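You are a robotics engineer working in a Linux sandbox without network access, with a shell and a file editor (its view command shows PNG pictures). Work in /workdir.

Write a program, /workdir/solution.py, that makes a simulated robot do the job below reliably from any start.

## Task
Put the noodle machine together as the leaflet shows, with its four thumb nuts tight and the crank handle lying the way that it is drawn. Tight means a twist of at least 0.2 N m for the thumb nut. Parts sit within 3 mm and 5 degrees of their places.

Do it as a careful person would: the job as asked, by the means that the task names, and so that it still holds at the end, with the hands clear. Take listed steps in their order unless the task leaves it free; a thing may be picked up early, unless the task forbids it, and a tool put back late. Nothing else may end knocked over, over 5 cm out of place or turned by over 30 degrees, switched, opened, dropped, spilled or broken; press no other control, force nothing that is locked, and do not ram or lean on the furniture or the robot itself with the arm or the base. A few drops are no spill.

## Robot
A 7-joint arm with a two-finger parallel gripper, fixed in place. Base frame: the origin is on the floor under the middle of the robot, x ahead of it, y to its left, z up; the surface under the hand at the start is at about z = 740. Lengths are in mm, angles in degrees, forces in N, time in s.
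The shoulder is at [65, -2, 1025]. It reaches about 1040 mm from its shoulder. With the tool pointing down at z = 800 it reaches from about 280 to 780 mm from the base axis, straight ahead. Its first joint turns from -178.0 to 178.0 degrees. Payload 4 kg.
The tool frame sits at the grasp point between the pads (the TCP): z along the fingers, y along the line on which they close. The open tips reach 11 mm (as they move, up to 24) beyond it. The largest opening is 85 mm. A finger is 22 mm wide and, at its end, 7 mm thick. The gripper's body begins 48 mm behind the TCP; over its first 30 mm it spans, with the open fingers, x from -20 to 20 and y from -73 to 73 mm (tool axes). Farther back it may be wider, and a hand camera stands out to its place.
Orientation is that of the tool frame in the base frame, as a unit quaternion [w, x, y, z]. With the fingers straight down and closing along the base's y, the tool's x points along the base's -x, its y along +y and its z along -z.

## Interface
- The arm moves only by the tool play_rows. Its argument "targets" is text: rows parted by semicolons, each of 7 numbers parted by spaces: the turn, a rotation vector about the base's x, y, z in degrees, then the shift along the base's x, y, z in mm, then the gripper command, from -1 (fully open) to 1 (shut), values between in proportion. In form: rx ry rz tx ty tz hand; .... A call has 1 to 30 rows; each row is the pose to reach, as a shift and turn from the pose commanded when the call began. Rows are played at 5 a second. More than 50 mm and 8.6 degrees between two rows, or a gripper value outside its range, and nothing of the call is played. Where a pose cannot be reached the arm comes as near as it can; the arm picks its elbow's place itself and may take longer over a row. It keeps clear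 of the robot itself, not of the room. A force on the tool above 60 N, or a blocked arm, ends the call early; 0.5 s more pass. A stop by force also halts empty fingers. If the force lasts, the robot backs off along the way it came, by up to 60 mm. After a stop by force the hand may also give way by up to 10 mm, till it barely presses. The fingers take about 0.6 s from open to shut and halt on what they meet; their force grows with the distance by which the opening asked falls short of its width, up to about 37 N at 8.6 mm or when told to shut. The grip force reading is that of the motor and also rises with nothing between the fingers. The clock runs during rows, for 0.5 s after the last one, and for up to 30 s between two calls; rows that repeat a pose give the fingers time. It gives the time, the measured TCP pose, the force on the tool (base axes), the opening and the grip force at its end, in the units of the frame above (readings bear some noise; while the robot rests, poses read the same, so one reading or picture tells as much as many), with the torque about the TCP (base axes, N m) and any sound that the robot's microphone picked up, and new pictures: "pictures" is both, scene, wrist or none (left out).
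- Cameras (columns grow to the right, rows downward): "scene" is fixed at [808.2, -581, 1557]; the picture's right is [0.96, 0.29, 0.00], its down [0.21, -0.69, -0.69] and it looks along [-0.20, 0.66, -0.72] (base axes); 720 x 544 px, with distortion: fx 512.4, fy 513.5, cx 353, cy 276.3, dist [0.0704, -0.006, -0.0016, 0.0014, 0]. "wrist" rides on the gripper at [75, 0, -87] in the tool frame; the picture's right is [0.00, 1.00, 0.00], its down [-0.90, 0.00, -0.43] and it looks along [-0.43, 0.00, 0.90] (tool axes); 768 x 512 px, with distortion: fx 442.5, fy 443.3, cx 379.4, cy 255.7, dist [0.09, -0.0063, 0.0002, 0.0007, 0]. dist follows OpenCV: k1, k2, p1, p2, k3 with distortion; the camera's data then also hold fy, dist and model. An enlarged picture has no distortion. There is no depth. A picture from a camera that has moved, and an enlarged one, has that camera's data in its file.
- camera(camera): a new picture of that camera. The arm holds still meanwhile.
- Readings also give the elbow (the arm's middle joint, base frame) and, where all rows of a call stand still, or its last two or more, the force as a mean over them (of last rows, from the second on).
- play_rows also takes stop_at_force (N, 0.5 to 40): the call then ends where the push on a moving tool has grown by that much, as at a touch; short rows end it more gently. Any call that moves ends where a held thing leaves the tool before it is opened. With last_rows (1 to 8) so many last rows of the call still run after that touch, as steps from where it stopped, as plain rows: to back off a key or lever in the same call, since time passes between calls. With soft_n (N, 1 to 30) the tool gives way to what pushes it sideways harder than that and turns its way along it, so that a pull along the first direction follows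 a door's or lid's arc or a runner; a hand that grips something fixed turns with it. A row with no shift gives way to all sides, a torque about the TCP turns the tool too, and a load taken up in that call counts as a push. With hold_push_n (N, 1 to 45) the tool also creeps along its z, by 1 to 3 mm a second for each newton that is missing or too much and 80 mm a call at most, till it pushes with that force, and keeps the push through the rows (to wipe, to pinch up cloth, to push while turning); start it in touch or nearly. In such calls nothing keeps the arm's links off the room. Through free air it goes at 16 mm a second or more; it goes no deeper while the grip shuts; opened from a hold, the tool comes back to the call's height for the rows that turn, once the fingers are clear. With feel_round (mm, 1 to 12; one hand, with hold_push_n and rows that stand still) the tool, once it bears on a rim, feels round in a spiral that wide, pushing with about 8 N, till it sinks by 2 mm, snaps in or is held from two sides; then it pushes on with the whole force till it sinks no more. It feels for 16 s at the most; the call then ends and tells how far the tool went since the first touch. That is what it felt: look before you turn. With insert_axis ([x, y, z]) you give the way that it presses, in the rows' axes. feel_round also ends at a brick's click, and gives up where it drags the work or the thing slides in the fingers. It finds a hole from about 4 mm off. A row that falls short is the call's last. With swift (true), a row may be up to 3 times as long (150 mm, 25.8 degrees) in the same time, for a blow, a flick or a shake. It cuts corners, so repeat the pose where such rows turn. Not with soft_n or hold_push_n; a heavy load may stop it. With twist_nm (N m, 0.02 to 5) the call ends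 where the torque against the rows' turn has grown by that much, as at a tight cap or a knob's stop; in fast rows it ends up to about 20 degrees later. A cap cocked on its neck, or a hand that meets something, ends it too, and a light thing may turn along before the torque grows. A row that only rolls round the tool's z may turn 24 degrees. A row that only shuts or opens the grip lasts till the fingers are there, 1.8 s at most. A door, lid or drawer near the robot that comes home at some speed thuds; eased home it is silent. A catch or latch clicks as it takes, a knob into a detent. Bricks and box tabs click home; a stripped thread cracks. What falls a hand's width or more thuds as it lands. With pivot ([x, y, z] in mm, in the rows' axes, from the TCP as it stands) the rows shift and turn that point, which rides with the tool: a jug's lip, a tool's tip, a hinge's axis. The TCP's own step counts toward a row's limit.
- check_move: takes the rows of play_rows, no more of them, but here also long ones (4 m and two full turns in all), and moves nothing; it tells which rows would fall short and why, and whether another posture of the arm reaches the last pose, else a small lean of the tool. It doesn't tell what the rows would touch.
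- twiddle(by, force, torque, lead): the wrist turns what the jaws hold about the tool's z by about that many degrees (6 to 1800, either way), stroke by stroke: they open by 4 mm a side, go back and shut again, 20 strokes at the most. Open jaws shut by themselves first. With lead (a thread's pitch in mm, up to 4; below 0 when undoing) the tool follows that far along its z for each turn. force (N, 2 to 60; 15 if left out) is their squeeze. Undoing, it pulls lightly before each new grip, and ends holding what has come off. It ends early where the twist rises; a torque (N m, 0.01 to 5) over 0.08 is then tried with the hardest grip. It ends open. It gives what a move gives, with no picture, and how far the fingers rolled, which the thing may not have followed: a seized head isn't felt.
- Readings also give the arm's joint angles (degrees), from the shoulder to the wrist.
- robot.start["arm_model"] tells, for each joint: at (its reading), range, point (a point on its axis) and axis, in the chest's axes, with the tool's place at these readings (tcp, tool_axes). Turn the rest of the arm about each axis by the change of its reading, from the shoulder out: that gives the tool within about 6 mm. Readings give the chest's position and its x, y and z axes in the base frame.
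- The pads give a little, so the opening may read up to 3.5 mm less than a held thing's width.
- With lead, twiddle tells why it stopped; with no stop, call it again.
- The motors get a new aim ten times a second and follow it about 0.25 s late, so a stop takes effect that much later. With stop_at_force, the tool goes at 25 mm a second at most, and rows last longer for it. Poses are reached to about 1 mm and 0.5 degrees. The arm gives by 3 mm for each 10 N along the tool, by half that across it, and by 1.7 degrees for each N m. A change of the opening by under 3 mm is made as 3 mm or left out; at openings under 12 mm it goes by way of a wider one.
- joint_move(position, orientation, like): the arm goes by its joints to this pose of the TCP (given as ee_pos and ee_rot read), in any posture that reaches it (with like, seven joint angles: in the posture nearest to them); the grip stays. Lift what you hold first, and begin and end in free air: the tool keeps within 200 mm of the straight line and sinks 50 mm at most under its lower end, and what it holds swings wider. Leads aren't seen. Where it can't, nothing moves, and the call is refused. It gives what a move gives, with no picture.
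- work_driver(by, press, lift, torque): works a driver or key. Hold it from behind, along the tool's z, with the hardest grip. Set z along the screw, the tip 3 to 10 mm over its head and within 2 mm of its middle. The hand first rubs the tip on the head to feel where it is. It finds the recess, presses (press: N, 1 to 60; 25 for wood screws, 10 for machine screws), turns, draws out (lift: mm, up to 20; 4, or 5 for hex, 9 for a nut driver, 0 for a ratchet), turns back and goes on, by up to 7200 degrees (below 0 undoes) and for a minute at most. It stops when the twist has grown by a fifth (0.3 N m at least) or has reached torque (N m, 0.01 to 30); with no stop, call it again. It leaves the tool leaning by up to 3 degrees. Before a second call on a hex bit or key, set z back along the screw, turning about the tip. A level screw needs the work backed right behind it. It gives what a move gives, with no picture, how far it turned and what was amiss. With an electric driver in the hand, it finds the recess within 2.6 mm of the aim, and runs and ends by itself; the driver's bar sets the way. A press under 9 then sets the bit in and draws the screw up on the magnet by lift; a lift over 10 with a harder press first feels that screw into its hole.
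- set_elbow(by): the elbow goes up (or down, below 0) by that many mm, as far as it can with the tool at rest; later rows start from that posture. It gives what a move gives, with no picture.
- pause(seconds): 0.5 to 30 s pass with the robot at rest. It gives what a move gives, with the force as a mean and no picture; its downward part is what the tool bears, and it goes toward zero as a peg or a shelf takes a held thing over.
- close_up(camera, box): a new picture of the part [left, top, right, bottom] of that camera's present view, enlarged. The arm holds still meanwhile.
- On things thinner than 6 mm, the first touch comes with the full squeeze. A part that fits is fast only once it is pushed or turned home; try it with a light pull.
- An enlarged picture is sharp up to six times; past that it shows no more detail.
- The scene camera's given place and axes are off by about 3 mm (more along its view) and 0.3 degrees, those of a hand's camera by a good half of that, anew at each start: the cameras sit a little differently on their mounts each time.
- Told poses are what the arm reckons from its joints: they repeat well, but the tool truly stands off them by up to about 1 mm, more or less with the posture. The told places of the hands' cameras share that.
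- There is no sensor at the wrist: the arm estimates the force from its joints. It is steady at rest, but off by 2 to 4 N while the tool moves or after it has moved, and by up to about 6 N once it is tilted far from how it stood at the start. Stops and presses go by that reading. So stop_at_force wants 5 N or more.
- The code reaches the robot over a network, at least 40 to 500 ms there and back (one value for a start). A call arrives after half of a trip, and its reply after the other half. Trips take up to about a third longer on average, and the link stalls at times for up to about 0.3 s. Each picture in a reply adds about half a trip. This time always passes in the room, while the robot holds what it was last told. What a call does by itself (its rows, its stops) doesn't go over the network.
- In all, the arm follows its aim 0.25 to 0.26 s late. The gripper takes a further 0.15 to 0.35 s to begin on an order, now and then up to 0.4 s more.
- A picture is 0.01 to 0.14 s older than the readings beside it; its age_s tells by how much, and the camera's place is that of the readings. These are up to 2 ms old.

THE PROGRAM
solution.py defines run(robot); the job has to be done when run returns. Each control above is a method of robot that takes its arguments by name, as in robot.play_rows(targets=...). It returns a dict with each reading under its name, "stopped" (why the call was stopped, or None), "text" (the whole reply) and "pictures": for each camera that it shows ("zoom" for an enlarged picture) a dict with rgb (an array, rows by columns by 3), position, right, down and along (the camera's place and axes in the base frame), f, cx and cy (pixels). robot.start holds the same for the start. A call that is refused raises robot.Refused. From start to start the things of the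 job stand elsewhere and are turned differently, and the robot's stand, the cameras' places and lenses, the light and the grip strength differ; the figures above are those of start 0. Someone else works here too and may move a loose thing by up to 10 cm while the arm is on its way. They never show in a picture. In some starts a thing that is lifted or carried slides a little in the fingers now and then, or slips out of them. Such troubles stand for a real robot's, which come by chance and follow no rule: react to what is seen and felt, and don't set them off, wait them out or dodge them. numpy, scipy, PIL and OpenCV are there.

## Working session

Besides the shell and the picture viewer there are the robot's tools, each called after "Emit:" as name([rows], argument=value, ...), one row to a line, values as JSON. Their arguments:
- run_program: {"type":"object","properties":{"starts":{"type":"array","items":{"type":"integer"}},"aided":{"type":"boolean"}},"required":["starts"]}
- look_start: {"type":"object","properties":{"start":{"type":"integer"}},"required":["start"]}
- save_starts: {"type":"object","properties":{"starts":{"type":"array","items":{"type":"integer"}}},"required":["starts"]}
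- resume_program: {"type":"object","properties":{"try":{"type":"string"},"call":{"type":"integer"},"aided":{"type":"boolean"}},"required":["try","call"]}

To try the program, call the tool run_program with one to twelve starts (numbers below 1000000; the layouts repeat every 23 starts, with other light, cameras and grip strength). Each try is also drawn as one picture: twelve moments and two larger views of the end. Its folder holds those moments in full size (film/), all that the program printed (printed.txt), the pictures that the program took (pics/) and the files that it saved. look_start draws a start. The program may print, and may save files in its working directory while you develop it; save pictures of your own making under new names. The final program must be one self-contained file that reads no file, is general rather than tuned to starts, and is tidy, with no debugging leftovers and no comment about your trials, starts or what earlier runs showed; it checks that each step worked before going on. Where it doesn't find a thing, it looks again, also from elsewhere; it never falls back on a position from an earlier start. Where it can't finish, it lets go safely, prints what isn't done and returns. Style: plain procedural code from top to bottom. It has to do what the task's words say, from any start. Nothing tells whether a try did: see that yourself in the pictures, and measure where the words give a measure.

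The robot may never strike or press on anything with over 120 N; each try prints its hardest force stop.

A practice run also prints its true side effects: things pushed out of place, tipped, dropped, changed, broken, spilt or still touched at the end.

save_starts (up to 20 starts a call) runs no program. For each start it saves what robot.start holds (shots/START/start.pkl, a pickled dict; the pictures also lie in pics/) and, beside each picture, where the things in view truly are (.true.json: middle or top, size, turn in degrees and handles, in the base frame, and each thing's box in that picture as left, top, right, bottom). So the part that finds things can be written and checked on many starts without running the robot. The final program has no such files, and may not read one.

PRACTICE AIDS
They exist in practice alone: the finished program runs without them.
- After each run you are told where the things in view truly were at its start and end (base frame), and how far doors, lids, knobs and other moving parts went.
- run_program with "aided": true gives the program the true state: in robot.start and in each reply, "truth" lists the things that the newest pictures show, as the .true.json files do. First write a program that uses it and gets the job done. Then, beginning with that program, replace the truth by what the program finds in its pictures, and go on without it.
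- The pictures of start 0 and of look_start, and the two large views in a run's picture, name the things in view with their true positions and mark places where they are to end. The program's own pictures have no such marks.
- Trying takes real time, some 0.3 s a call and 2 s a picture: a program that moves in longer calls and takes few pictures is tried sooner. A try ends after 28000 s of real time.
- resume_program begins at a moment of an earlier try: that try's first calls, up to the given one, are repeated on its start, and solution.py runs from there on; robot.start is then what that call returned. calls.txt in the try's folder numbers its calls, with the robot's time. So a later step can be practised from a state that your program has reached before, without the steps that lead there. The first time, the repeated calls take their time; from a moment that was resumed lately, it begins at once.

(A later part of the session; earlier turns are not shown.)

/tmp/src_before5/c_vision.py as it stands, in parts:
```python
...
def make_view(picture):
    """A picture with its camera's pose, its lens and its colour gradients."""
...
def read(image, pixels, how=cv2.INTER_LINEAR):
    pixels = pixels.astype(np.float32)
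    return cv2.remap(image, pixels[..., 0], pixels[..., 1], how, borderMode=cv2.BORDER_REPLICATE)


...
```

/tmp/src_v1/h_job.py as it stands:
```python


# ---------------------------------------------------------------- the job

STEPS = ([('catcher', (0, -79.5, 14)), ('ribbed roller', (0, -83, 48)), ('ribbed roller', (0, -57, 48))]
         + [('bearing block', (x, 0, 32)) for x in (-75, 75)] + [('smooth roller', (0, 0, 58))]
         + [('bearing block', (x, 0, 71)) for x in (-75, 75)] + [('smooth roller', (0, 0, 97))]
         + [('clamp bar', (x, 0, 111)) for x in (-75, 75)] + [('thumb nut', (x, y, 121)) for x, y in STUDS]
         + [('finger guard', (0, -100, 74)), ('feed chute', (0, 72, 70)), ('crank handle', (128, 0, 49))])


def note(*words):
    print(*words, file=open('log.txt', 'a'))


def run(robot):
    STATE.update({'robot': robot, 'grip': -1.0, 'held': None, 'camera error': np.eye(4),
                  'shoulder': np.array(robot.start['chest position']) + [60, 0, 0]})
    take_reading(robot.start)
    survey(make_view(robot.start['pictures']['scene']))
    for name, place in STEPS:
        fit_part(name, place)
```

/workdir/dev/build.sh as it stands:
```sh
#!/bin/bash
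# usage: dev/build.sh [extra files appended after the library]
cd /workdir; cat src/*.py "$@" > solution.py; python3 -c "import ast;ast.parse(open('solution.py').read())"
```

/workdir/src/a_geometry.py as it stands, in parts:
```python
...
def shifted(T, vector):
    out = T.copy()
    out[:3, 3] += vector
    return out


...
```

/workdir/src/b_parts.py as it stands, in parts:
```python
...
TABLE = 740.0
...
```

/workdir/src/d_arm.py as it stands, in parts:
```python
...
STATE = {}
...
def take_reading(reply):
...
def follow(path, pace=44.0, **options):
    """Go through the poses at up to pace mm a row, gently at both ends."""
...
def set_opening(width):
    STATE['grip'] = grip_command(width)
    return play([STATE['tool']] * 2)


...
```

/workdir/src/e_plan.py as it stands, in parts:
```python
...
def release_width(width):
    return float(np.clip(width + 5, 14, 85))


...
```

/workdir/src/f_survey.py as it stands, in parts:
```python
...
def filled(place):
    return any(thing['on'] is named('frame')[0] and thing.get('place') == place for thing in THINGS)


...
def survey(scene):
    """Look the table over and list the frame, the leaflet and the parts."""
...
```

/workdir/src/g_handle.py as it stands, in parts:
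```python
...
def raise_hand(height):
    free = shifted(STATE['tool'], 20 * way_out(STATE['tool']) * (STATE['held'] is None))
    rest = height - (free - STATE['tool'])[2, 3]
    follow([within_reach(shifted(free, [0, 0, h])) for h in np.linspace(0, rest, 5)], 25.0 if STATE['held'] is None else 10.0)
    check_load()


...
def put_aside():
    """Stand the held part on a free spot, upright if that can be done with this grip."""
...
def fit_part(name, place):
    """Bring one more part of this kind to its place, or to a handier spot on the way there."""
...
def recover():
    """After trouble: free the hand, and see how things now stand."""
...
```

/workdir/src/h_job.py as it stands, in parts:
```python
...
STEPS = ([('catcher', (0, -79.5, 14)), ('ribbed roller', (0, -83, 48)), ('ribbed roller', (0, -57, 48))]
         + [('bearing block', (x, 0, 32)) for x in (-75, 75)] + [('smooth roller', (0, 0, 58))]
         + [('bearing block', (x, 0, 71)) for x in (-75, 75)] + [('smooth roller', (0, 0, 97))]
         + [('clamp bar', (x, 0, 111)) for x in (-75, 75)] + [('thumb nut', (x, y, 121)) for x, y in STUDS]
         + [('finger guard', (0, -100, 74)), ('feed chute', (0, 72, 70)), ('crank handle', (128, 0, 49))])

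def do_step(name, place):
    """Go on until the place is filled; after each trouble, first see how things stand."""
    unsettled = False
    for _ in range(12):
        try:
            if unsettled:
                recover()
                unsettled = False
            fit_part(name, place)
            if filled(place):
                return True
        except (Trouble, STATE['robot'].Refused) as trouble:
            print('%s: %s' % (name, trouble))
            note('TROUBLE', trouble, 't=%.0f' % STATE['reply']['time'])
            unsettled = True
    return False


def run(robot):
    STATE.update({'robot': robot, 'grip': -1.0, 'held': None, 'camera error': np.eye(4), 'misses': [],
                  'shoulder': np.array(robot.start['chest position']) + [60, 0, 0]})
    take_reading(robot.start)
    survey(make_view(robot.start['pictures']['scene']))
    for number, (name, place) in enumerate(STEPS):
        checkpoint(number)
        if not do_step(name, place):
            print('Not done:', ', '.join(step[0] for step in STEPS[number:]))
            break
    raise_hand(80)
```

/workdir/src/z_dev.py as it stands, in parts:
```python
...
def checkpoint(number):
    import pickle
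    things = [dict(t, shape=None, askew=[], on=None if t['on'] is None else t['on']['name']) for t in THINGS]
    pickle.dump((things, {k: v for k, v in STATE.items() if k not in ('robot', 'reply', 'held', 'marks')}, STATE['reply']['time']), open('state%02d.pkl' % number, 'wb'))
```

```bash
cd /workdir && python3 - <<'EOF'
p='src/h_job.py'; s=open(p).read()
s=s[:s.index('def do_step')]+'''def do_step(name, place):
    """Go on until the place is filled; after each trouble, first see how things stand."""
    unsettled = False
    for _ in range(12):
        try:
            if unsettled:
                recover()
                unsettled = False
            fit_part(name, place)
            if filled(place):
                return True
        except Exception as trouble:
            print('%s: %s' % (name, trouble))
            note('TROUBLE', repr(trouble), 't=%.0f' % STATE['reply']['time'], '' if isinstance(trouble, Trouble) else __import__('traceback').format_exc())
            unsettled = True
    return False


def stand_clear():
    """Set down whatever is still in the fingers, and take the hand away."""
    if STATE['held'] is not None:
        try:
            put_aside()
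        except Exception:
            follow([shifted(STATE['tool'], [0, 0, TABLE - STATE['tool'][2, 3]])], 5.0, stop_at_force=7.0)
            set_opening(release_width(STATE['width']))
            STATE['held'] = None
    raise_hand(80)


def run(robot):
    STATE.update({'robot': robot, 'grip': -1.0, 'held': None, 'camera error': np.eye(4), 'misses': [],
                  'shoulder': np.array(robot.start['chest position']) + [60, 0, 0]})
    take_reading(robot.start)
    steps = list(STEPS)
    try:
        survey(make_view(robot.start['pictures']['scene']))
        while steps and do_step(*steps[0]):
            steps.pop(0)
            checkpoint(len(STEPS) - len(steps))
    except (Trouble, robot.Refused) as trouble:
        print(trouble)
    stand_clear()
    print('Not done: ' + ', '.join(name for name, _ in steps) if steps else 'The noodle machine is put together.')
'''
open(p,'w').write(s)
EOF
sed -i "s/        while steps and do_step/        checkpoint(0)\n        while steps and do_step/" src/h_job.py
dev/build.sh; export OMP_NUM_THREADS=1 OPENBLAS_NUM_THREADS=1
(python3 dev/mock.py 7 0 drop:4:90:0 drop:14:180:0 > /tmp/m7.txt 2>&1 &); python3 dev/mock.py 8 0 move:2:60:40:20 slide:7:4:8 drop:6:0:0 > /tmp/m8.txt 2>&1; sleep 20; cat /tmp/m7.txt /tmp/m8.txt
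```

```text
   mock: moved ribbed roller
ribbed roller: the cradle is not where it was
   mock: ['drop', '6', '0', '0']
smooth roller: the smooth roller slipped out of the fingers
   mock: contact ['frame', 'cradle'] UNGUARDED [392. 399. 785.]
smooth roller: the arm was stopped on its way
   mock: contact ['frame', 'cradle'] UNGUARDED [392. 399. 785.]
smooth roller: the arm was stopped on its way
   mock: contact ['frame', 'cradle'] UNGUARDED [392. 399. 785.]
smooth roller: the arm was stopped on its way
   mock: contact ['frame', 'cradle'] UNGUARDED [392. 399. 785.]
smooth roller: the arm was stopped on its way
   mock: contact ['frame', 'cradle'] UNGUARDED [392. 399. 785.]
smooth roller: the arm was stopped on its way
   mock: contact ['frame', 'cradle'] UNGUARDED [392. 399. 785.]
smooth roller: the arm was stopped on its way
   mock: contact ['frame', 'cradle'] UNGUARDED [392. 399. 785.]
smooth roller: the arm was stopped on its way
   mock: contact ['frame', 'cradle'] UNGUARDED [392. 399. 785.]
smooth roller: the arm was stopped on its way
   mock: contact ['frame', 'cradle'] UNGUARDED [392. 399. 785.]
smooth roller: the arm was stopped on its way
   mock: contact ['frame', 'cradle'] UNGUARDED [392. 399. 785.]
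smooth roller: the arm was stopped on its way
   mock: contact ['frame', 'cradle'] UNGUARDED [392. 399. 785.]
smooth roller: the arm was stopped on its way
   mock: contact ['frame', 'cradle'] UNGUARDED [392. 399. 785.]
   mock: contact ['frame', 'cradle'] guarded [392. 399. 777.]
Not done: smooth roller, bearing block, bearing block, smooth roller, clamp bar, clamp bar, thumb nut, thumb nut, thumb nut, thumb nut, finger guard, feed chute, crank handle
mock 8 placed 5 of 18 185s
```

```bash
cd /workdir; cat /tmp/m7.txt; echo ----; grep -n -A40 "SLIPPED" /tmp/mock8/log.txt | head -80
```

```text
   mock: ['drop', '4', '90', '0']
bearing block: the bearing block slipped out of the fingers
   mock: contact [] guarded [733.  33. 768.]
   mock: contact ['smooth roller'] guarded [533. 287. 846.]
   mock: ['drop', '14', '180', '0']
thumb nut: the thumb nut slipped out of the fingers
thumb nut: the thumb nut does not sit rightly
thumb nut: the thumb nut is not where it was
thumb nut: the thumb nut is not where it was
thumb nut: the thumb nut is not where it was
thumb nut: the thumb nut is not where it was
thumb nut: the thumb nut is not where it was
thumb nut: the thumb nut is not where it was
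thumb nut: the thumb nut is not where it was
thumb nut: there is no way to bring the thumb nut to its place
thumb nut: there is no way to bring the thumb nut to its place
thumb nut: there is no way to bring the thumb nut to its place
thumb nut: there is no way to bring the thumb nut to its place
Not done: thumb nut, finger guard, feed chute, crank handle
mock 7 placed 15 of 18 461s
----
146:  SLIPPED 0.0 38.215 [378. 406. 915.] t=118.0 False
147-TROUBLE Trouble('the smooth roller slipped out of the fingers') t=118 
148-  look 41 t=120.0
149-  look 42 t=122.0
150-  look 43 t=125.0
151-  review frame [-0.1 -0.2  0.1 -0.   0.  -0. ] 0.6
152-  review cradle [-0.1  0.  -0.   0.  -0.   0. ] 0.69
153-  review thumb nut [-0.   0.   0.  -0.  -0.   0.5] 0.65
154-  review smooth roller [ 0.1  0.   0.   0.  -0.   0. ] 0.63
155-  roller smooth roller [(np.float64(-1.6), 0.06), (np.float64(8.2), 0.09)]
156-  fallen smooth roller [(0.29, 394, 400, 772, 1.0, 'askew'), (0.25, 395, 401, 772, 1.0, 'askew'), (0.22, 347, 405, 762, 1.0, 'askew'), (0.21, 393, 396, 774, 1.0, 'askew'), (0.21, 347, 405, 762, 1.0, 'askew')]
157-  look 44 t=127.0
158-  look 45 t=129.0
159-  look 46 t=131.0
160-  look 47 t=133.0
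161-  look 48 t=135.0
162-  look 49 t=137.0
163-  find smooth roller []
164-  look 50 t=139.0
165-  look 51 t=141.0
166-  look 52 t=143.0
167-  look 53 t=145.0
168-  look 54 t=147.0
169-  look 55 t=149.0
170-  find smooth roller []
171-STEP smooth roller (0, 0, 58) staging False cost 0.0 drop 0 opening 57 width 37.7 lean 13 [389. 400. 771.] [0.2 0.  1. ] -> [-0. -0.  1.] t=149
172-  look 56 t=151.0
173-  sight smooth roller [-0.4 -0.7 -3.7 -1.1  4.4 -1.3] 0.3
174-  down False [-0.  0. -0. -0.  0. -0.]
175-  closed 38.715 0 [-0.  0. -0. -0.  0. -0.] [0, 0, 0] t=156.0
176-  look 57 t=156.0
177-  gripped [ 0.4  0.   0.1 -0.1 -0.   0.6] 0.28
178-  marks 86 of 201
179-  low route: 13 steps, rise 0, heights [174, 174, 174, 174, 174]
180-  drive force [235.1  39.8] [ 55.  44.   0.  96.  14.  36. -72.]
181-TROUBLE Trouble('the arm was stopped on its way') t=158 
182-  low route: 7 steps, rise 0, heights [158, 158, 158]
183-  drive force [152.1  16.6] [ 55.  44.   0.  96.  14.  36. -72.]
184-TROUBLE Trouble('the arm was stopped on its way') t=159 
185-  low route: 7 steps, rise 0, heights [158, 158, 158]
186-  drive force [152.1  16.6] [ 55.  44.   0.  96.  14.  36. -72.]
```

```bash
cd /workdir && grep -n -B12 -A150 "SLIPPED" /tmp/mock7/log.txt | grep -v "  look " | tail -150 | cut -c1-260
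```

```text
193-  down False [ 0.  0. -0. -0.  0. -0.]
194-  closed 34.5175 0 [ 0.  0. -0. -0.  0. -0.] [0, 0, 0] t=152.0
196-  gripped [ 0.5  0.  -0.5  0.1  0.   0.1] 0.57
197-  marks 101 of 126
198-  low route: 11 steps, rise 0, heights [55, 55, 52, 49]
200-  load [(array([0., 0., 0., 0., 0., 0.]), 0.66), (array([0. , 0. , 0.3, 0. , 0.1, 0. ]), 0.66)]
201-  set down True [ 0.  -0.  -0.5]
202-STEP bearing block (75, 0, 71) staging False cost 0.0 drop 0 opening 41 width 21.6 lean 0 [736.  48. 740.] [0. 0. 1.] -> [-0. -0.  1.] t=158
204-  rival [ 0.1 -0.1  0. ] [-0.  0.  1.] 0.53
205-  rival [-69.9  18.5  -8.7] [-1.  0. -0.] 0.13
206-  rival [ 1.8 -0.4 -2.5] [-0.  1.  0.] 0.23
207-  rival [-0.  -0.1  0. ] [ 0. -0. -1.] 0.48
208-  sight bearing block [-0.1 -0.1  0.   0.   0.   0.1] 0.53
209-  down False [ 0.  0. -0. -0.  0. -0.]
210-  closed 21.6075 0 [ 0.  0. -0. -0.  0. -0.] [0, 0, 0] t=164.0
212-  gripped [-0.1  0.   0.  -0.   0.   0. ] 0.46
213-  marks 259 of 408
214-  low route: 15 steps, rise 0, heights [52, 52, 52, 112, 184]
216-  load [(array([-0. , -0. ,  0. ,  0. ,  0.1, -0. ]), 0.73), (array([-0.1, -0. ,  0.1,  0. ,  0.1, -0. ]), 0.73)]
217-  frame [ 0.05 -0.02  0.08 -0.   -0.   -0.01] 0.59
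219-  load [(array([-0., -0.,  0., -0.,  0., -0.]), 0.68), (array([-0.1, -0. ,  0.1, -0. ,  0. , -0. ]), 0.68)]
220-  frame [ 0.    0.05  0.02 -0.    0.   -0.  ] 0.58
221-  placed False [ 0.  -0.  -1.5] [0, 0, 0]
223-  frame [ 0.   -0.02 -0.03 -0.    0.   -0.  ] 0.57
224-  check [-0.  -0.1  0.1  0.1  0.   0.1] 0.5 misfit 0.06
225-STEP smooth roller (0, 0, 97) staging False cost 0.0 drop 0 opening 57 width 37.7 lean 0 [248. 404. 764.] [-0.  0.  1.] -> [ 0. -0.  1.] t=172
227-  cradle [-0.1  0.1 -0.1 -0.   0.  -0. ] 0.73
228-  sight smooth roller [-0.   0.1 -0.1 -0.   0.  -0. ] 0.67
229-  down False [ 0.  0. -0. -0.  0.  0.]
230-  closed 38.215 0 [ 0.  0. -0. -0.  0.  0.] [0, 0, 0] t=179.0
232-  gripped [ 0.1  0.  -0.   0.  -0.   0. ] 0.61
233-  marks 156 of 202
234-  low route: 19 steps, rise 0, heights [174, 174, 174, 174, 174, 174, 174]
236-  load [(array([-0., -0.,  0.,  0., -0.,  0.]), 0.73), (array([-0. , -0. ,  0.1,  0. ,  0. ,  0. ]), 0.73)]
237-  frame [-0.11 -0.09 -0.03  0.    0.   -0.01] 0.53
239-  load [(array([-0. , -0. ,  0.1,  0. , -0.1,  0. ]), 0.74), (array([-0. , -0. ,  0.2,  0. , -0.1,  0. ]), 0.74)]
240-  frame [ 0.06 -0.04  0.06  0.    0.    0.  ] 0.54
241-  placed True [-0.  0.  0.] [0, 0, 0]
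243-  frame [-0.05  0.01 -0.03  0.    0.    0.01] 0.53
244-  check [ 0.   0.   0.5  0.  -0.2 -0. ] 0.62 misfit 0.16
245-STEP clamp bar (-75, 0, 111) staging False cost 0.4 drop 0 opening 85 width 71.8 lean 8 [671. -74. 740.] [0. 0. 1.] -> [0. 0. 1.] t=188
--
284-  check [-0.1 -0.   0.1 -0.  -0.   0. ] 0.72 misfit 0.06
285-STEP thumb nut (-75, -24.5, 121) staging False cost 0.0 drop 0 opening 45 width 25.3 lean 0 [512.  55. 740.] [-0. -0.  1.] -> [ 0. -0.  1.] t=221
287-  rival [-0.1 -0.  -0. ] [-0.  0.  1.] 0.69
288-  sight thumb nut [-0.1 -0.   0.   0.   0.  -0.4] 0.69
289-  down False [-0. -0. -0. -0. -0.  0.]
290-  closed 25.305 0 [-0. -0. -0. -0. -0.  0.] [0, 0, 0] t=228.0
292-  gripped [ 0.1  0.  -0.   0.  -0.   0. ] 0.56
293-  marks 97 of 132
294-  low route: 24 steps, rise 0, heights [40, 40, 43, 55, 55, 55, 98, 173]
295-  drive the held thing left the tool [290.6  44.4] [ 10.  39.   0. 107.  -0.  34. -99.]
296:  SLIPPED 0.0 25.305 [496.  74. 780.] t=230.0 False
297-TROUBLE Trouble('the thumb nut slipped out of the fingers') t=230 
301-  review crank handle [-0.3  0.1  0.1 -0.  -0.  -0.1] 0.67
302-  fallen thumb nut [(0.56, 508, 73, 747, 1.0, 'table'), (0.54, 507, 73, 747, -1.0, 'table')]
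303-STEP thumb nut (-75, -24.5, 121) staging False cost 0.0 drop 0 opening 45 width 25.3 lean 0 [508.  73. 740.] [ 0. -0.  1.] -> [ 0. -0.  1.] t=237
305-  rival [-0.5 -1.8  0. ] [-0. -0.  1.] 0.51
306-  rival [-1.3  0.1  5.2] [-1. -0.  0.] 0.25
307-  rival [-0.5 -0.2  0.1] [ 0.  0. -1.] 0.58
308-  sight thumb nut [-0.5 -1.6 -0.   0.   0.  -0.2] 0.61
309-  down False [-0.  0. -0. -0. -0. -0.]
310-  closed 25.305 0 [-0.  0. -0. -0. -0. -0.] [0, 0, 0] t=244.0
312-  gripped [ 0.8 -0.   0.   0.  -0.   0. ] 0.4
313-  marks 98 of 132
314-  low route: 24 steps, rise 0, heights [40, 40, 40, 55, 55, 55, 97, 172]
316-  load [(array([-0.,  0.,  0.,  0., -0., -0.]), 0.77), (array([-0. ,  0. ,  0.1,  0. ,  0. , -0. ]), 0.77)]
317-  frame [-0.01  0.05 -0.13 -0.   -0.   -0.02] 0.54
319-  load [(array([-0., -0.,  0., -0.,  0.,  0.]), 0.77), (array([-0.1, -0. ,  0.1, -0. ,  0.1,  0. ]), 0.77)]
320-  frame [-0.04  0.02  0.01 -0.    0.    0.02] 0.55
321-  placed False [-0.  -0.  -1.5] [0, 0, 0]
322-  twiddle [-0.6  0.6 26.5] 750.0 38.0 None
323-  twiddle [ 0.  -0.  28.6] 750.0 38.0 None
324-  twiddle [ 0.  -0.  28.6] 750.0 38.0 the twist at the wrist rose to the torque asked for
326-  frame [-0.04 -0.02  0.04 -0.    0.   -0.03] 0.54
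327-  check [ 0.7  0.2 -2.7 -0.   0.1  0. ] 0.09 misfit 0.94
328-TROUBLE Trouble('the thumb nut does not sit rightly') t=258 
332-  review frame [-0.1  0.   0.  -0.   0.   0. ] 0.57
333-  review cradle [ 0.2  0.1  0.3  0.  -0.   0. ] 0.63
334-  review thumb nut [-0.1 -0.   0.   0.   0.  -0. ] 0.64
335-  review thumb nut [0.  0.1 0.  0.  0.  0.1] 0.64
336-  fallen thumb nut [(0.35, 617, 217, 827, -0.5, 'askew'), (0.27, 444, 215, 793, -0.4, 'askew'), (0.26, 444, 215, 793, -0.4, 'askew'), (0.24, 604, 209, 830, -0.6, 'askew'), (0.16, 458, 325, 868, 0.9, 'askew')]
337-STEP thumb nut (-75, -24.5, 121) staging False cost 0.0 drop 0 opening 45 width 25.3 lean 0 [344. 316. 740.] [-0. -0.  1.] -> [ 0. -0.  1.] t=266
339-  rival [ 0.1  0.2 -0. ] [ 0. -0.  1.] 0.66
340-  sight thumb nut [ 0.1  0.2  0.  -0.  -0.   0.2] 0.67
341-  down False [-0. -0. -0.  0.  0.  0.]
342-  closed 25.305 0 [-0. -0. -0.  0.  0.  0.] [0, 0, 0] t=273.0
344-  gripped [ 0.1  0.   0.  -0.  -0.  -0. ] 0.54
345-  marks 95 of 132
346-  low route: 11 steps, rise 0, heights [40, 60, 132, 181]
348-  load [(array([-0., -0., -0., -0., -0.,  0.]), 0.61), (array([-0., -0.,  0., -0., -0.,  0.]), 0.61)]
349-  frame [ 0.06  0.08 -0.34 -0.   -0.    0.01] 0.57
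351-  load [(array([-0., -0.,  0., -0., -0.,  0.]), 0.64), (array([-0. , -0. ,  0. , -0. , -0.1,  0. ]), 0.64)]
352-  frame [ 0.02  0.03  0.11 -0.    0.    0.01] 0.62
353-  placed False [ 0.   0.  -1.5] [0, 0, 0]
354-  twiddle [-0.1 -0.1 26.5] 750.0 38.0 None
355-  twiddle [-0.  -0.  28.6] 750.0 38.0 None
356-  twiddle [-0.  -0.  28.6] 750.0 38.0 the twist at the wrist rose to the torque asked for
358-  frame [-0.02 -0.07  0.03 -0.    0.   -0.  ] 0.57
359-  check [ 0.1  0.2  0.1 -0.1 -0.  -0. ] 0.49 misfit 0.09
360-STEP thumb nut (-75, 24.5, 121) staging False cost 0.1 drop 0 opening 35 width 25.3 lean 0 [358. 212. 740.] [-0.  0.  1.] -> [-0. -0.  1.] t=286
362-  rival [ 0.  -0.2 -0. ] [-0.  0.  1.] 0.67
363-  sight thumb nut [ 0.  -0.2  0.   0.   0.   0.6] 0.67
364-  down False [ 0. -0.  0. -0.  0. -0.]
365-  closed 25.317499999999995 0 [ 0. -0.  0. -0.  0. -0.] [0, 0, 0] t=293.0
367-  gripped [ 0.1  0.  -0.   0.  -0.   0. ] 0.53
368-  marks 97 of 133
369-  low route: 20 steps, rise 0, heights [51, 55, 47, 61, 66, 141, 181]
371-  load [(array([-0., -0., -0., -0.,  0., -0.]), 0.79), (array([-0., -0.,  0., -0.,  0., -0.]), 0.79)]
372-  frame [ 0.09 -0.04  0.13 -0.    0.   -0.01] 0.65
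374-  load [(array([-0., -0.,  0.,  0.,  0.,  0.]), 0.77), (array([-0. ,  0. ,  0.1,  0. ,  0.1,  0. ]), 0.77)]
375-  frame [-0.01  0.04 -0.04  0.   -0.    0.01] 0.65
376-  placed False [ 0.  -0.  -1.5] [0, 0, 0]
377-  twiddle [-0.1  0.1 26.5] 750.0 38.0 None
378-  twiddle [ 0.   0.  28.6] 750.0 38.0 None
379-  twiddle [ 0.   0.  28.6] 750.0 38.0 the twist at the wrist rose to the torque asked for
381-  frame [-0.12  0.1  -0.13  0.    0.    0.03] 0.64
382-  check [ 0.2 -0.1  0.2  0.1  0.1 -0. ] 0.63 misfit 0.11
383-STEP thumb nut (75, -24.5, 121) staging False cost 0.2 drop 0 opening 45 width 25.3 lean 0 [308. 250. 740.] [-0. -0.  1.] -> [ 0. -0.  1.] t=306
385-  rival [ 0.1  0.2 -0. ] [ 0. -0.  1.] 0.66
386-  sight thumb nut [ 0.1  0.2  0.  -0.  -0.   0. ] 0.66
387-  down False [ 0.  0. -0. -0. -0.  0.]
388-  closed 25.305 0 [ 0.  0. -0. -0. -0.  0.] [0, 0, 0] t=313.0
390-  gripped [ 0.1  0.   0.   0.  -0.  -0. ] 0.54
391-  marks 95 of 132
392-  low route: 25 steps, rise 0, heights [40, 40, 40, 40, 53, 53, 91, 166, 181]
394-  load [(array([-0., -0., -0., -0., -0.,  0.]), 0.72), (array([-0.1, -0. ,  0.1, -0. ,  0. ,  0. ]), 0.73)]
395-  frame [ 0.18 -0.05  0.05 -0.    0.   -0.03] 0.6
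397-  load [(array([-0.,  0.,  0.,  0., -0.,  0.]), 0.71), (array([-0.1, -0. ,  0.1,  0. , -0. ,  0. ]), 0.71)]
398-  frame [ 0.    0.01  0.04 -0.    0.   -0.  ] 0.61
399-  placed False [-0.  -0.  -1.5] [0, 0, 0]
400-  twiddle [-0.1 -0.1 26.5] 750.0 38.0 None
401-  twiddle [ 0.   0.  28.6] 750.0 38.0 None
402-  twiddle [ 0.   0.  28.6] 750.0 38.0 the twist at the wrist rose to the torque asked for
404-  frame [-0.02 -0.04 -0.06 -0.   -0.   -0.01] 0.6
405-  check [ 0.   0.2  0.2 -0.   0.   0. ] 0.52 misfit 0.10
406-STEP thumb nut (75, 24.5, 121) staging True cost 2.9 drop 0 opening 45 width 25.3 lean 5 [621. 213. 831.] [-0.8 -0.  -0.5] -> [-1.  0.  0.] t=327
408-  sight thumb nut [-0.3  3.6 -0.   0.8 -0.6 -1.7] 0.11
409-TROUBLE Trouble('the thumb nut is not where it was') t=329 
413-  review crank handle [ 0.2  0.2  0.  -0.  -0.  -0. ] 0.65
414-  fallen thumb nut [(0.24, 645, 102, 763, -0.5, 'askew'), (0.23, 632, 96, 762, 0.5, 'askew'), (0.23, 632, 96, 762, 0.5, 'askew'), (0.23, 642, 50, 767, 0.6, 'askew'), (0.18, 635, 94, 764, -0.5, 'askew')]
421-  find thumb nut [(355, 439, 49, 0.2), (641, 70, 180, 0.08)]
428-  find thumb nut [(355, 439, 49, 0.2), (641, 71, 0, 0.11), (460, 368, -49, 0.1), (640, 73, 180, 0.08)]
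429-STEP thumb nut (75, 24.5, 121) staging True cost 2.6 drop 0 opening 45 width 25.3 lean 8 [649.  97. 767.] [-0.9 -0.  -0.5] -> [-1.  0.  0.] t=361
431-  sight thumb nut [-0.8 -2.8 -0.  -0.8  0.2  3.1] 0.09
432-TROUBLE Trouble('the thumb nut is not where it was') t=363 
436-  review feed chute [ 0.1 -0.2  0.1 -0.   0.   0.1] 0.62
437-  review crank handle [ 0.  -0.1  0.  -0.  -0.   0. ] 0.66
438-  fallen thumb nut [(0.25, 644, 45, 772, -0.4, 'askew'), (0.25, 645, 46, 771, 0.5, 'askew'), (0.25, 645, 45, 771, 0.5, 'askew'), (0.25, 644, 44, 772, -0.4, 'askew'), (0.23, 695, 250, 757, -0.4, 'askew')]
445-  find thumb nut [(355, 439, 49, 0.2), (641, 71, 180, 0.08)]
```

Emit:
run_program(starts=[7,8,9,10], aided=true)

```text
start 7: the program ran to its end; ended at 1524 s after 490 calls; force stops 0; side effects: none; picture: runs/018_start7/film.png
truly, at the start (base frame, mm): noodle machine frame middle [535.0, 270.0, 806.0], turned -45.0 degrees; bearing block middle [416.0, 102.0, 759.0], turned 31.0 degrees; bearing block middle [708.0, 154.0, 759.0], turned -72.0 degrees; bearing block middle [621.0, -56.0, 759.0], turned 41.0 degrees; bearing block middle [560.0, -18.0, 759.0], turned 97.0 degrees; smooth roller middle [200.0, 353.0, 764.0], turned 47.0 degrees; ribbed roller middle [290.0, 453.0, 762.0], turned -134.0 degrees; clamp bar middle [671.0, -74.0, 745.0], turned -52.0 degrees; smooth roller middle [249.0, 404.0, 764.0], turned 47.0 degrees; ribbed roller middle [329.0, 493.0, 762.0], turned -134.0 degrees; clamp bar middle [733.0, -156.0, 745.0], turned -33.0 degrees; noodle catcher middle [773.0, 9.0, 758.0], turned -47.0 degrees; finger guard middle [480.0, 546.0, 752.0], turned 11.0 degrees; feed chute middle [860.0, 76.0, 752.0],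 turned -55.0 degrees; crank handle middle [647.0, 81.0, 749.0], turned -52.0 degrees; thumb nut middle [344.0, 316.0, 747.0], turned 170.0 degrees
truly, at the end (base frame, mm): noodle machine frame middle [535.0, 270.0, 806.0], turned -45.0 degrees; bearing block middle [583.0, 237.0, 791.0], turned 136.0 degrees; bearing block middle [476.0, 343.0, 830.0], turned -45.0 degrees; bearing block middle [477.0, 343.0, 791.0], turned 135.0 degrees; bearing block middle [583.0, 237.0, 830.0], turned 135.0 degrees; smooth roller middle [533.0, 287.0, 798.0], turned 46.0 degrees; ribbed roller middle [472.0, 231.0, 788.0], turned 45.0 degrees; clamp bar middle [477.0, 343.0, 856.0], turned 135.0 degrees; smooth roller middle [533.0, 287.0, 837.0], turned 46.0 degrees; ribbed roller middle [490.0, 250.0, 788.0], turned 45.0 degrees; clamp bar middle [584.0, 237.0, 856.0], turned -45.0 degrees; noodle catcher middle [474.0, 234.0, 772.0], turned -45.0 degrees; finger guard middle [459.0, 219.0, 826.0], turned -45.0 degrees; feed chute middle [581.0, 342.0, 822.0], turned -45.0 degrees; crank handle middle [614.0, 160.0, 795.0], turned -45.0 degrees; thumb nut middle [460.0, 326.0, 868.0], turned 114.0 degrees
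The noodle machine is put together.

start 8: the program ran to its end; ended at 1747 s after 491 calls; force stops 0; side effects: none; picture: runs/018_start8/film.png
truly, at the start (base frame, mm): noodle machine frame middle [575.0, 316.0, 806.0], turned -45.0 degrees; bearing block middle [501.0, 64.0, 759.0], turned 33.0 degrees; bearing block middle [609.0, 34.0, 759.0], turned -38.0 degrees; bearing block middle [538.0, 131.0, 759.0], turned -122.0 degrees; bearing block middle [664.0, -6.0, 759.0], turned -31.0 degrees; smooth roller middle [250.0, 416.0, 764.0], turned 47.0 degrees; ribbed roller middle [340.0, 515.0, 762.0], turned -134.0 degrees; clamp bar middle [683.0, -52.0, 745.0], turned -52.0 degrees; smooth roller middle [299.0, 466.0, 764.0], turned 47.0 degrees; ribbed roller middle [379.0, 555.0, 762.0], turned -134.0 degrees; clamp bar middle [749.0, -95.0, 745.0], turned 141.0 degrees; noodle catcher middle [814.0, 7.0, 758.0], turned -39.0 degrees; finger guard middle [490.0, 637.0, 752.0], turned -78.0 degrees; feed chute middle [839.0, 154.0, 752.0], turned 154.0 degrees; crank handle middle [673.0, 115.0, 749.0], turned -122.0 degrees; thumb nut middle [410.0, 206.0, 747.0], turned 68.0 degrees
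truly, at the end (base frame, mm): noodle machine frame middle [575.0, 316.0, 806.0], turned -45.0 degrees; bearing block middle [517.0, 389.0, 791.0], turned 135.0 degrees; bearing block middle [517.0, 388.0, 830.0], turned -45.0 degrees; bearing block middle [624.0, 283.0, 791.0], turned -45.0 degrees; bearing block middle [624.0, 282.0, 830.0], turned -45.0 degrees; smooth roller middle [574.0, 333.0, 798.0], turned 46.0 degrees; ribbed roller middle [513.0, 276.0, 788.0], turned -135.0 degrees; clamp bar middle [518.0, 388.0, 856.0], turned 135.0 degrees; smooth roller middle [573.0, 332.0, 837.0], turned 46.0 degrees; ribbed roller middle [531.0, 295.0, 788.0], turned 45.0 degrees; clamp bar middle [624.0, 283.0, 856.0], turned 135.0 degrees; noodle catcher middle [515.0, 280.0, 772.0], turned -45.0 degrees; finger guard middle [501.0, 265.0, 826.0], turned -45.0 degrees; feed chute middle [621.0, 387.0, 822.0], turned 135.0 degrees; crank handle middle [655.0, 207.0, 795.0], turned -45.0 degrees; thumb nut middle [500.0, 371.0, 868.0], turned 15.0 degrees
The noodle machine is put together.

start 9: the program ran to its end; ended at 1660 s after 513 calls; force stops 0; side effects: none; picture: runs/018_start9/film.png
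truly, at the start (base frame, mm): noodle machine frame middle [570.0, 234.0, 806.0], turned -45.0 degrees; bearing block middle [538.0, 40.0, 759.0], turned -78.0 degrees; bearing block middle [563.0, -17.0, 759.0], turned -37.0 degrees; bearing block middle [380.0, 193.0, 759.0], turned 99.0 degrees; bearing block middle [629.0, -107.0, 759.0], turned -35.0 degrees; smooth roller middle [237.0, 338.0, 764.0], turned 33.0 degrees; ribbed roller middle [349.0, 412.0, 762.0], turned -148.0 degrees; clamp bar middle [892.0, 58.0, 745.0], turned -51.0 degrees; smooth roller middle [297.0, 375.0, 764.0], turned 33.0 degrees; ribbed roller middle [396.0, 442.0, 762.0], turned -148.0 degrees; clamp bar middle [739.0, -147.0, 745.0], turned -143.0 degrees; noodle catcher middle [804.0, -45.0, 758.0], turned -14.0 degrees; finger guard middle [491.0, 554.0, 752.0], turned -72.0 degrees; feed chute middle [764.0, 114.0, 752.0], turned 44.0 degrees; crank handle middle [649.0, 8.0, 749.0], turned -45.0 degrees; thumb nut middle [573.0, 454.0, 747.0], turned -94.0 degrees
truly, at the end (base frame, mm): noodle machine frame middle [570.0, 234.0, 806.0], turned -45.0 degrees; bearing block middle [619.0, 201.0, 830.0], turned -45.0 degrees; bearing block middle [513.0, 308.0, 791.0], turned 135.0 degrees; bearing block middle [513.0, 307.0, 830.0], turned -45.0 degrees; smooth roller middle [568.0, 251.0, 798.0], turned 45.0 degrees; ribbed roller middle [507.0, 196.0, 788.0], turned 45.0 degrees; clamp bar middle [618.0, 201.0, 856.0], turned -45.0 degrees; smooth roller middle [568.0, 252.0, 837.0], turned 46.0 degrees; ribbed roller middle [525.0, 214.0, 788.0], turned 45.0 degrees; clamp bar middle [513.0, 308.0, 856.0], turned 135.0 degrees; noodle catcher middle [510.0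, 199.0, 772.0], turned -45.0 degrees; finger guard middle [491.0, 554.0, 752.0], turned -72.0 degrees; feed chute middle [764.0, 114.0, 752.0], turned 44.0 degrees; crank handle middle [649.0, 8.0, 749.0], turned -45.0 degrees; thumb nut middle [530.0, 325.0, 868.0], turned -152.0 degrees; thumb nut middle [495.0, 290.0, 868.0], turned 43.0 degrees
catcher: the fingers missed the catcher
thumb nut: the fingers met something at the thumb nut
thumb nut: the thumb nut is not where it was
thumb nut: there is no way to bring the thumb nut to its place
thumb nut: there is no way to bring the thumb nut to its place
thumb nut: there is no way to bring the thumb nut to its place
thumb nut: there is no way to bring the thumb nut to its place
thumb nut: there is no way to bring the thumb nut to its place
thumb nut: there is no way to bring the thumb nut to its place
thumb nut: there is no way to bring the thumb nut to its place
thumb nut: there is no way to bring the thumb nut to its place
thumb nut: there is no way to bring the thumb nut to its place
thumb nut: there is no way to bring the thumb nut to its place
thumb nut: there is no way to bring the thumb nut to its place
Not done: thumb nut, finger guard, feed chute, crank handle

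start 10: the program ran to its end; ended at 1688 s after 518 calls; force stops 0; side effects: none; picture: runs/018_start10/film.png
truly, at the start (base frame, mm): noodle machine frame middle [535.0, 411.0, 806.0], turned -45.0 degrees; bearing block middle [425.0, 239.0, 759.0], turned 18.0 degrees; bearing block middle [684.0, 336.0, 759.0], turned 67.0 degrees; bearing block middle [389.0, 291.0, 759.0], turned 24.0 degrees; bearing block middle [597.0, 157.0, 759.0], turned -46.0 degrees; smooth roller middle [192.0, 496.0, 764.0], turned 51.0 degrees; ribbed roller middle [274.0, 601.0, 762.0], turned -130.0 degrees; clamp bar middle [620.0, 68.0, 745.0], turned -61.0 degrees; smooth roller middle [236.0, 549.0, 764.0], turned 51.0 degrees; ribbed roller middle [310.0, 644.0, 762.0], turned -130.0 degrees; clamp bar middle [681.0, 30.0, 745.0], turned -19.0 degrees; noodle catcher middle [745.0, 143.0, 758.0], turned 135.0 degrees; finger guard middle [468.0, 666.0, 752.0], turned 171.0 degrees; feed chute middle [786.0, 254.0, 752.0], turned 138.0 degrees; crank handle middle [637.0, 256.0, 749.0], turned -45.0 degrees; thumb nut middle [320.0, 425.0, 747.0], turned -37.0 degrees
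truly, at the end (base frame, mm): noodle machine frame middle [535.0, 411.0, 806.0], turned -45.0 degrees; bearing block middle [583.0, 379.0, 791.0], turned 135.0 degrees; bearing block middle [583.0, 378.0, 830.0], turned 135.0 degrees; bearing block middle [477.0, 485.0, 791.0], turned 135.0 degrees; bearing block middle [478.0, 485.0, 830.0], turned -45.0 degrees; smooth roller middle [534.0, 429.0, 798.0], turned 46.0 degrees; ribbed roller middle [472.0, 373.0, 788.0], turned -135.0 degrees; clamp bar middle [478.0, 485.0, 856.0], turned 135.0 degrees; smooth roller middle [533.0, 429.0, 837.0], turned 46.0 degrees; ribbed roller middle [491.0, 391.0, 788.0], turned 45.0 degrees; clamp bar middle [583.0, 378.0, 856.0], turned 135.0 degrees; noodle catcher middle [475.0, 375.0, 772.0], turned -45.0 degrees; finger guard middle [459.0, 361.0, 826.0], turned 135.0 degrees; feed chute middle [582.0, 482.0, 822.0], turned 135.0 degrees; crank handle middle [614.0, 302.0, 795.0], turned -45.0 degrees; thumb nut middle [460.0, 467.0, 868.0], turned -90.0 degrees
clamp bar: the fingers missed the clamp bar
The noodle machine is put together.
```

View /workdir/runs/018_start7/film.png

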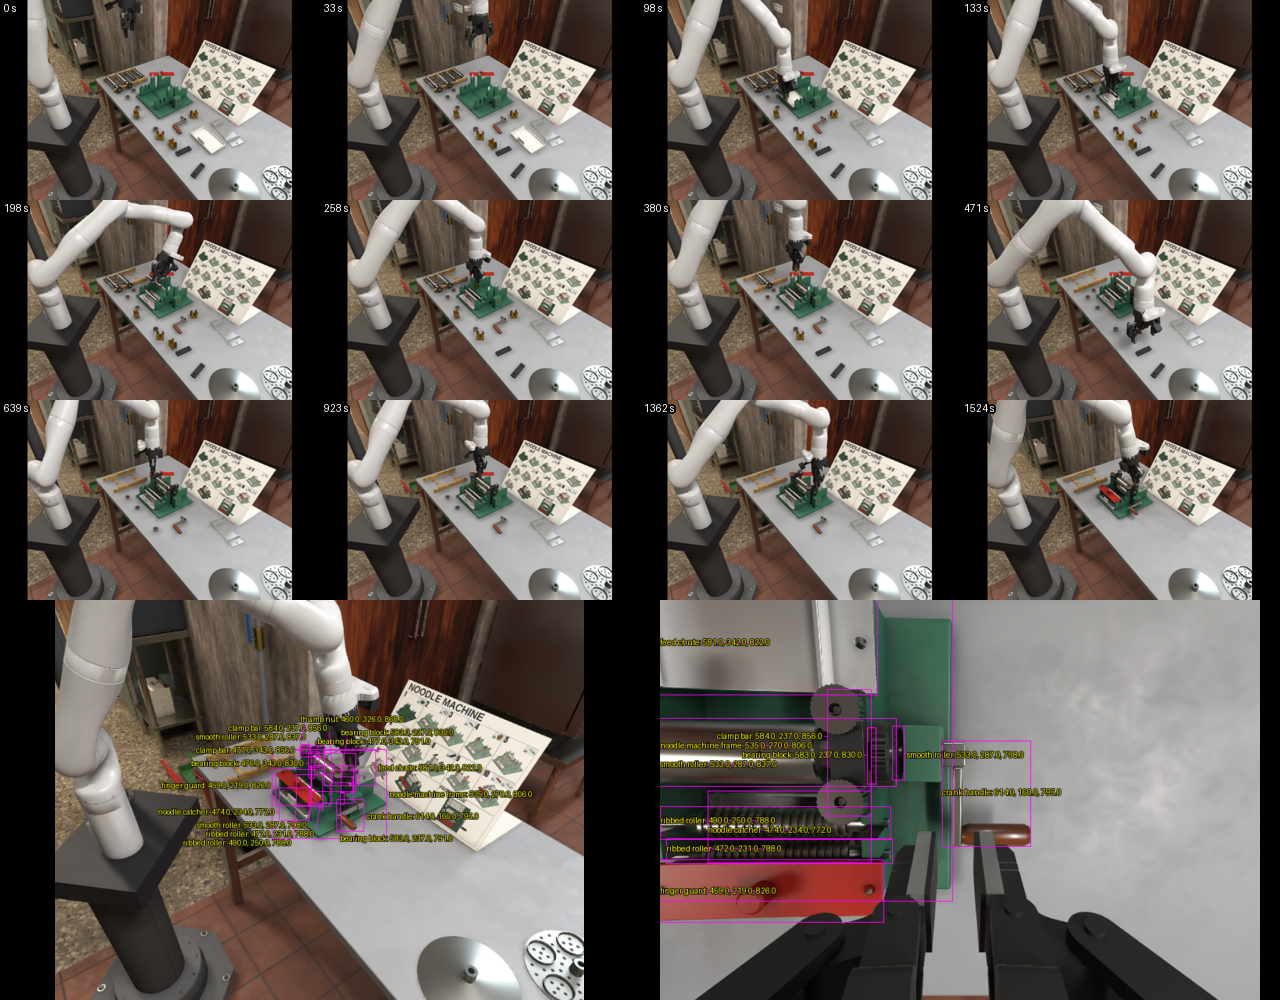

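```bash
cd /workdir; ls runs/018_start7 | head -50; cat dev/lg.sh; for s in 7 8 9 10; do echo "== $s"; grep -E "check|TROUBLE|twiddle|SLIP|felt" runs/018_start$s/log.txt | cut -c1-220 | sed 's/the twist at the wrist rose to the torque asked for/TQ/' | awk '{printf "%s\n",$0}' | grep -vE "twiddle.*None" ; done
```

```text
calls.txt
film
film.png
log.txt
pics
printed.txt
solution.py
state00.pkl
state01.pkl
state02.pkl
state03.pkl
state04.pkl
state05.pkl
state06.pkl
state07.pkl
state08.pkl
state09.pkl
state10.pkl
state11.pkl
state12.pkl
state13.pkl
state14.pkl
state15.pkl
state16.pkl
state17.pkl
state18.pkl
truth.jsonl
#!/bin/bash
# usage: lg.sh RUNDIR [from-regex] [to-regex]   compact log
grep -v "^  look" runs/$1/log.txt | sed -n "/${2:-^STEP}/,/${3:-ZZZZ}/p" | grep -v "travel rise [0-9]* None\|^chest" | sed 's/array(//g; s/np.float64//g; s/  */ /g' | cut -c1-220
== 7
  check [-0.2  0.3 -1.1  0.3 -0.  -0.1] 0.57 misfit 0.38
  check [-0.2  0.1 -0.3 -0.  -0.   0. ] 0.31 misfit 0.12
  check [-0.5  0.6  0.5 -0.  -0.2  0. ] 0.32 misfit 0.30
  check [ 0.5  0.1  0.6 -0.   0.2  0.1] 0.53 misfit 0.27
  check [ 0.1  0.1  0.5  0.  -0.   0.4] 0.5 misfit 0.16
  check [ 0.2 -0.   0.   0.   0.1 -0.1] 0.41 misfit 0.08
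  check [ 0.4  0.   0.4  0.1  0.2 -0.1] 0.57 misfit 0.20
  check [ 0.   0.1  0.5 -0.   0.  -0.2] 0.59 misfit 0.17
  check [ 0.1 -0.3  0.1 -0.1 -0.4  0.1] 0.62 misfit 0.11
  check [ 0.1  0.  -0.5  0.1  0.3 -0.1] 0.69 misfit 0.18
  check [ 0.1 -0.6 -0.4 -0.  -0.3  0.2] 0.6 misfit 0.23
  twiddle [ 0.1 -0.2 29.1] 321.0 38.0 TQ
  check [-0. -0. -0. -0. -0. -0.] 0.44 misfit 0.01
  twiddle [ 0.3 -0.1 27.6] 425.0 38.0 TQ
  check [ 0.1 -0.2  0.1  0.   0.  -0. ] 0.45 misfit 0.08
  twiddle [ 0.7  0.3 27.4] 424.0 38.0 TQ
  check [ 0.1 -0.1  0.3  0.   0.   0. ] 0.5 misfit 0.10
  twiddle [-0.3  0.5 28.1] 476.0 38.8 TQ
  check [ 0.  -0.3  0.1  0.   0.  -0. ] 0.49 misfit 0.10
  check [ 0.2 -0.1  0.8  0.1 -0.1 -0. ] 0.67 misfit 0.27
  check [-0.1  0.1 -0.1  0.   0.4  0.1] 0.71 misfit 0.08
  check [ 0.4 -0.3 -2.5  0.3 -0.1 -0.1] 0.59 misfit 0.83
== 8
  check [-0.2  0.5 -0.8  0.2  0.1  0.3] 0.6 misfit 0.30
  check [ 0.4 -0.3 -0.5 -0.   0.2  0.1] 0.28 misfit 0.23
  check [ 0.1  0.2  0.4  0.  -0.1  0.2] 0.28 misfit 0.14
  check [ 0.3 -0.2 -0.3  0.1  0.1 -0.2] 0.5 misfit 0.17
  check [ 0.3 -0.1  0.3  0.1  0.1 -0. ] 0.53 misfit 0.16
  check [ 0.6  0.1  0.1 -0.  -0.3 -0. ] 0.47 misfit 0.21
  check [-0.2  0.   0.3  0.2 -0.1  0. ] 0.57 misfit 0.12
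  check [-0.3 -0.   0.8  0.2 -0.1 -0. ] 0.55 misfit 0.30
  check [ 0.2 -0.5  0.  -0.  -0.1  0.1] 0.58 misfit 0.18
  check [ 0.5  0.2  0.1  0.1  0.3 -0.2] 0.68 misfit 0.19
  check [ 0.1 -0.4 -0.4  0.1 -0.4 -0.2] 0.57 misfit 0.19
  twiddle [-0.  -0.6 30.1] 504.0 37.5 it turns too hard, or the strokes slip, at about 0.30 N m
  check [ 0.   0.1 -0.3 -0.   0.   0. ] 0.39 misfit 0.10
  twiddle [ 0.  -1.2 28. ] 680.0 37.5 it turns too hard, or the strokes slip, at about 0.30 N m
  check [ 0.2  0.   0.1 -0.   0.   0. ] 0.47 misfit 0.07
  twiddle [ 0.5  0.5 28.8] 330.0 38.9 it turns too hard, or the strokes slip, at about 0.29 N m
  check [ 0.1 -0.1  0.1  0.   0.1 -0. ] 0.51 misfit 0.07
  twiddle [-0.1  1.  27.4] 470.0 37.5 it turns too hard, or the strokes slip, at about 0.31 N m
  check [0.2 0.  0.1 0.  0.  0. ] 0.5 misfit 0.06
  check [-0.6 -0.8  1.   0.1  0.  -0.2] 0.61 misfit 0.48
  check [0.1 0.2 0.4 0.2 0.2 0.1] 0.71 misfit 0.15
  check [ 0.5 -0.4 -2.9  0.1  0.  -0.3] 0.61 misfit 0.99
== 9
TROUBLE Trouble('the fingers missed the catcher') t=92 
  check [-0.3  0.9 -0.4  0.3  0.2  0. ] 0.59 misfit 0.32
  check [ 0.  -0.  -0.3  0.   0.2  0.3] 0.23 misfit 0.11
  check [-0.1  0.1  0.5  0.   0.   0. ] 0.26 misfit 0.16
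  check [-0.1  0.1  0.3 -0.  -0.1 -0.1] 0.41 misfit 0.10
  check [-0.2 -0.   0.5  0.1 -0.  -0.3] 0.42 misfit 0.17
  check [-0.  -0.3  0.2  0.   0.2 -0.2] 0.35 misfit 0.11
  check [-0.6 -0.   0.5  0.3 -0.2 -0.1] 0.51 misfit 0.29
  check [-0.5 -0.1  0.2  0.1 -0.3 -0.2] 0.48 misfit 0.22
  check [-0.1 -0.   0.  -0.   0.   0.4] 0.39 misfit 0.09
  check [-0.3  0.4  0.  -0.1  0.3 -0.1] 0.64 misfit 0.17
  check [ 0.5  0.4  0.8 -0.1  0.1  0.3] 0.48 misfit 0.34
  twiddle [-0.1 -1.  25.3] 502.0 37.6 TQ
  check [ 0.2 -0.  -0.2  0.   0.  -0. ] 0.45 misfit 0.08
  twiddle [-0.2 -1.3 27.2] 322.0 38.0 TQ
  check [ 0.   0.  -0.3  0.   0.  -0. ] 0.52 misfit 0.09
TROUBLE Trouble('the fingers met something at the thumb nut') t=1130 
  twiddle [-0.  -0.5 27. ] 604.0 38.0 TQ
  check [ 0.2 -0.1  0.6 -0.   0.1 -0. ] 0.52 misfit 0.21
TROUBLE Trouble('the thumb nut is not where it was') t=1390 
TROUBLE Trouble('there is no way to bring the thumb nut to its place') t=1407 
TROUBLE Trouble('there is no way to bring the thumb nut to its place') t=1436 
TROUBLE Trouble('there is no way to bring the thumb nut to its place') t=1461 
TROUBLE Trouble('there is no way to bring the thumb nut to its place') t=1484 
TROUBLE Trouble('there is no way to bring the thumb nut to its place') t=1508 
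TROUBLE Trouble('there is no way to bring the thumb nut to its place') t=1532 
TROUBLE Trouble('there is no way to bring the thumb nut to its place') t=1555 
TROUBLE Trouble('there is no way to bring the thumb nut to its place') t=1581 
TROUBLE Trouble('there is no way to bring the thumb nut to its place') t=1604 
TROUBLE Trouble('there is no way to bring the thumb nut to its place') t=1627 
TROUBLE Trouble('there is no way to bring the thumb nut to its place') t=1651 
== 10
  check [ 0.5  0.8 -0.5  0.4 -0.2  0.1] 0.56 misfit 0.31
  check [-0.1  0.2 -0.  -0.  -0.   0.2] 0.32 misfit 0.07
  check [ 0.5 -0.  -0.2  0.   0.   0.3] 0.22 misfit 0.18
  check [ 0.4  0.1  0.5 -0.   0.2 -0.2] 0.44 misfit 0.22
  check [ 0.2  0.   0.3  0.  -0.   0.4] 0.43 misfit 0.13
  check [ 0.3  0.6  0.2  0.  -0.  -0. ] 0.36 misfit 0.24
  check [-0.2 -0.2 -0.2  0.3 -0.1  0. ] 0.51 misfit 0.15
  check [-0.1 -0.2  0.2  0.3 -0.  -0. ] 0.59 misfit 0.13
  check [-0.4 -0.3 -0.1 -0.  -0.1  0.1] 0.4 misfit 0.16
  check [ 0.3  0.8 -0.2 -0.   0.3  0.2] 0.65 misfit 0.29
TROUBLE Trouble('the fingers missed the clamp bar') t=511 
  check [ 0.4 -0.4  0.5 -0.   0.3  0.1] 0.57 misfit 0.24
  twiddle [-0.8 -0.8 27. ] 374.0 38.4 TQ
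  check [ 0.2 -0.   0.2  0.   0.1 -0. ] 0.31 misfit 0.09
  twiddle [-0.2 -0.5 28.8] 499.0 38.7 it turns too hard, or the strokes slip, at about 0.29 N m
  check [ 0.  -0.1 -0.2  0.  -0.   0. ] 0.41 misfit 0.06
  twiddle [-0.  -0.2 29.3] 263.0 38.7 it turns too hard, or the strokes slip, at about 0.32 N m
  check [ 0.  -0.1  0.1  0.   0.   0. ] 0.38 misfit 0.05
  twiddle [-0.2 -0.3 26.3] 547.0 37.8 TQ
  check [ 0.1 -0.1  0.1  0.   0.  -0. ] 0.47 misfit 0.07
  check [ 0.3 -0.2  1.   0.1 -0.1 -0.4] 0.63 misfit 0.35
  felt [-2.   0.3  0.5] stopped in row 5: it sank and bears again, or is held from two sides; the commanded pose is now the measured one
  check [-0.8 -0.1  0.1  0.2  0.5 -0.2] 0.66 misfit 0.23
  check [ 0.3 -0.2 -2.2  0.3 -0.  -0.2] 0.61 misfit 0.76
```

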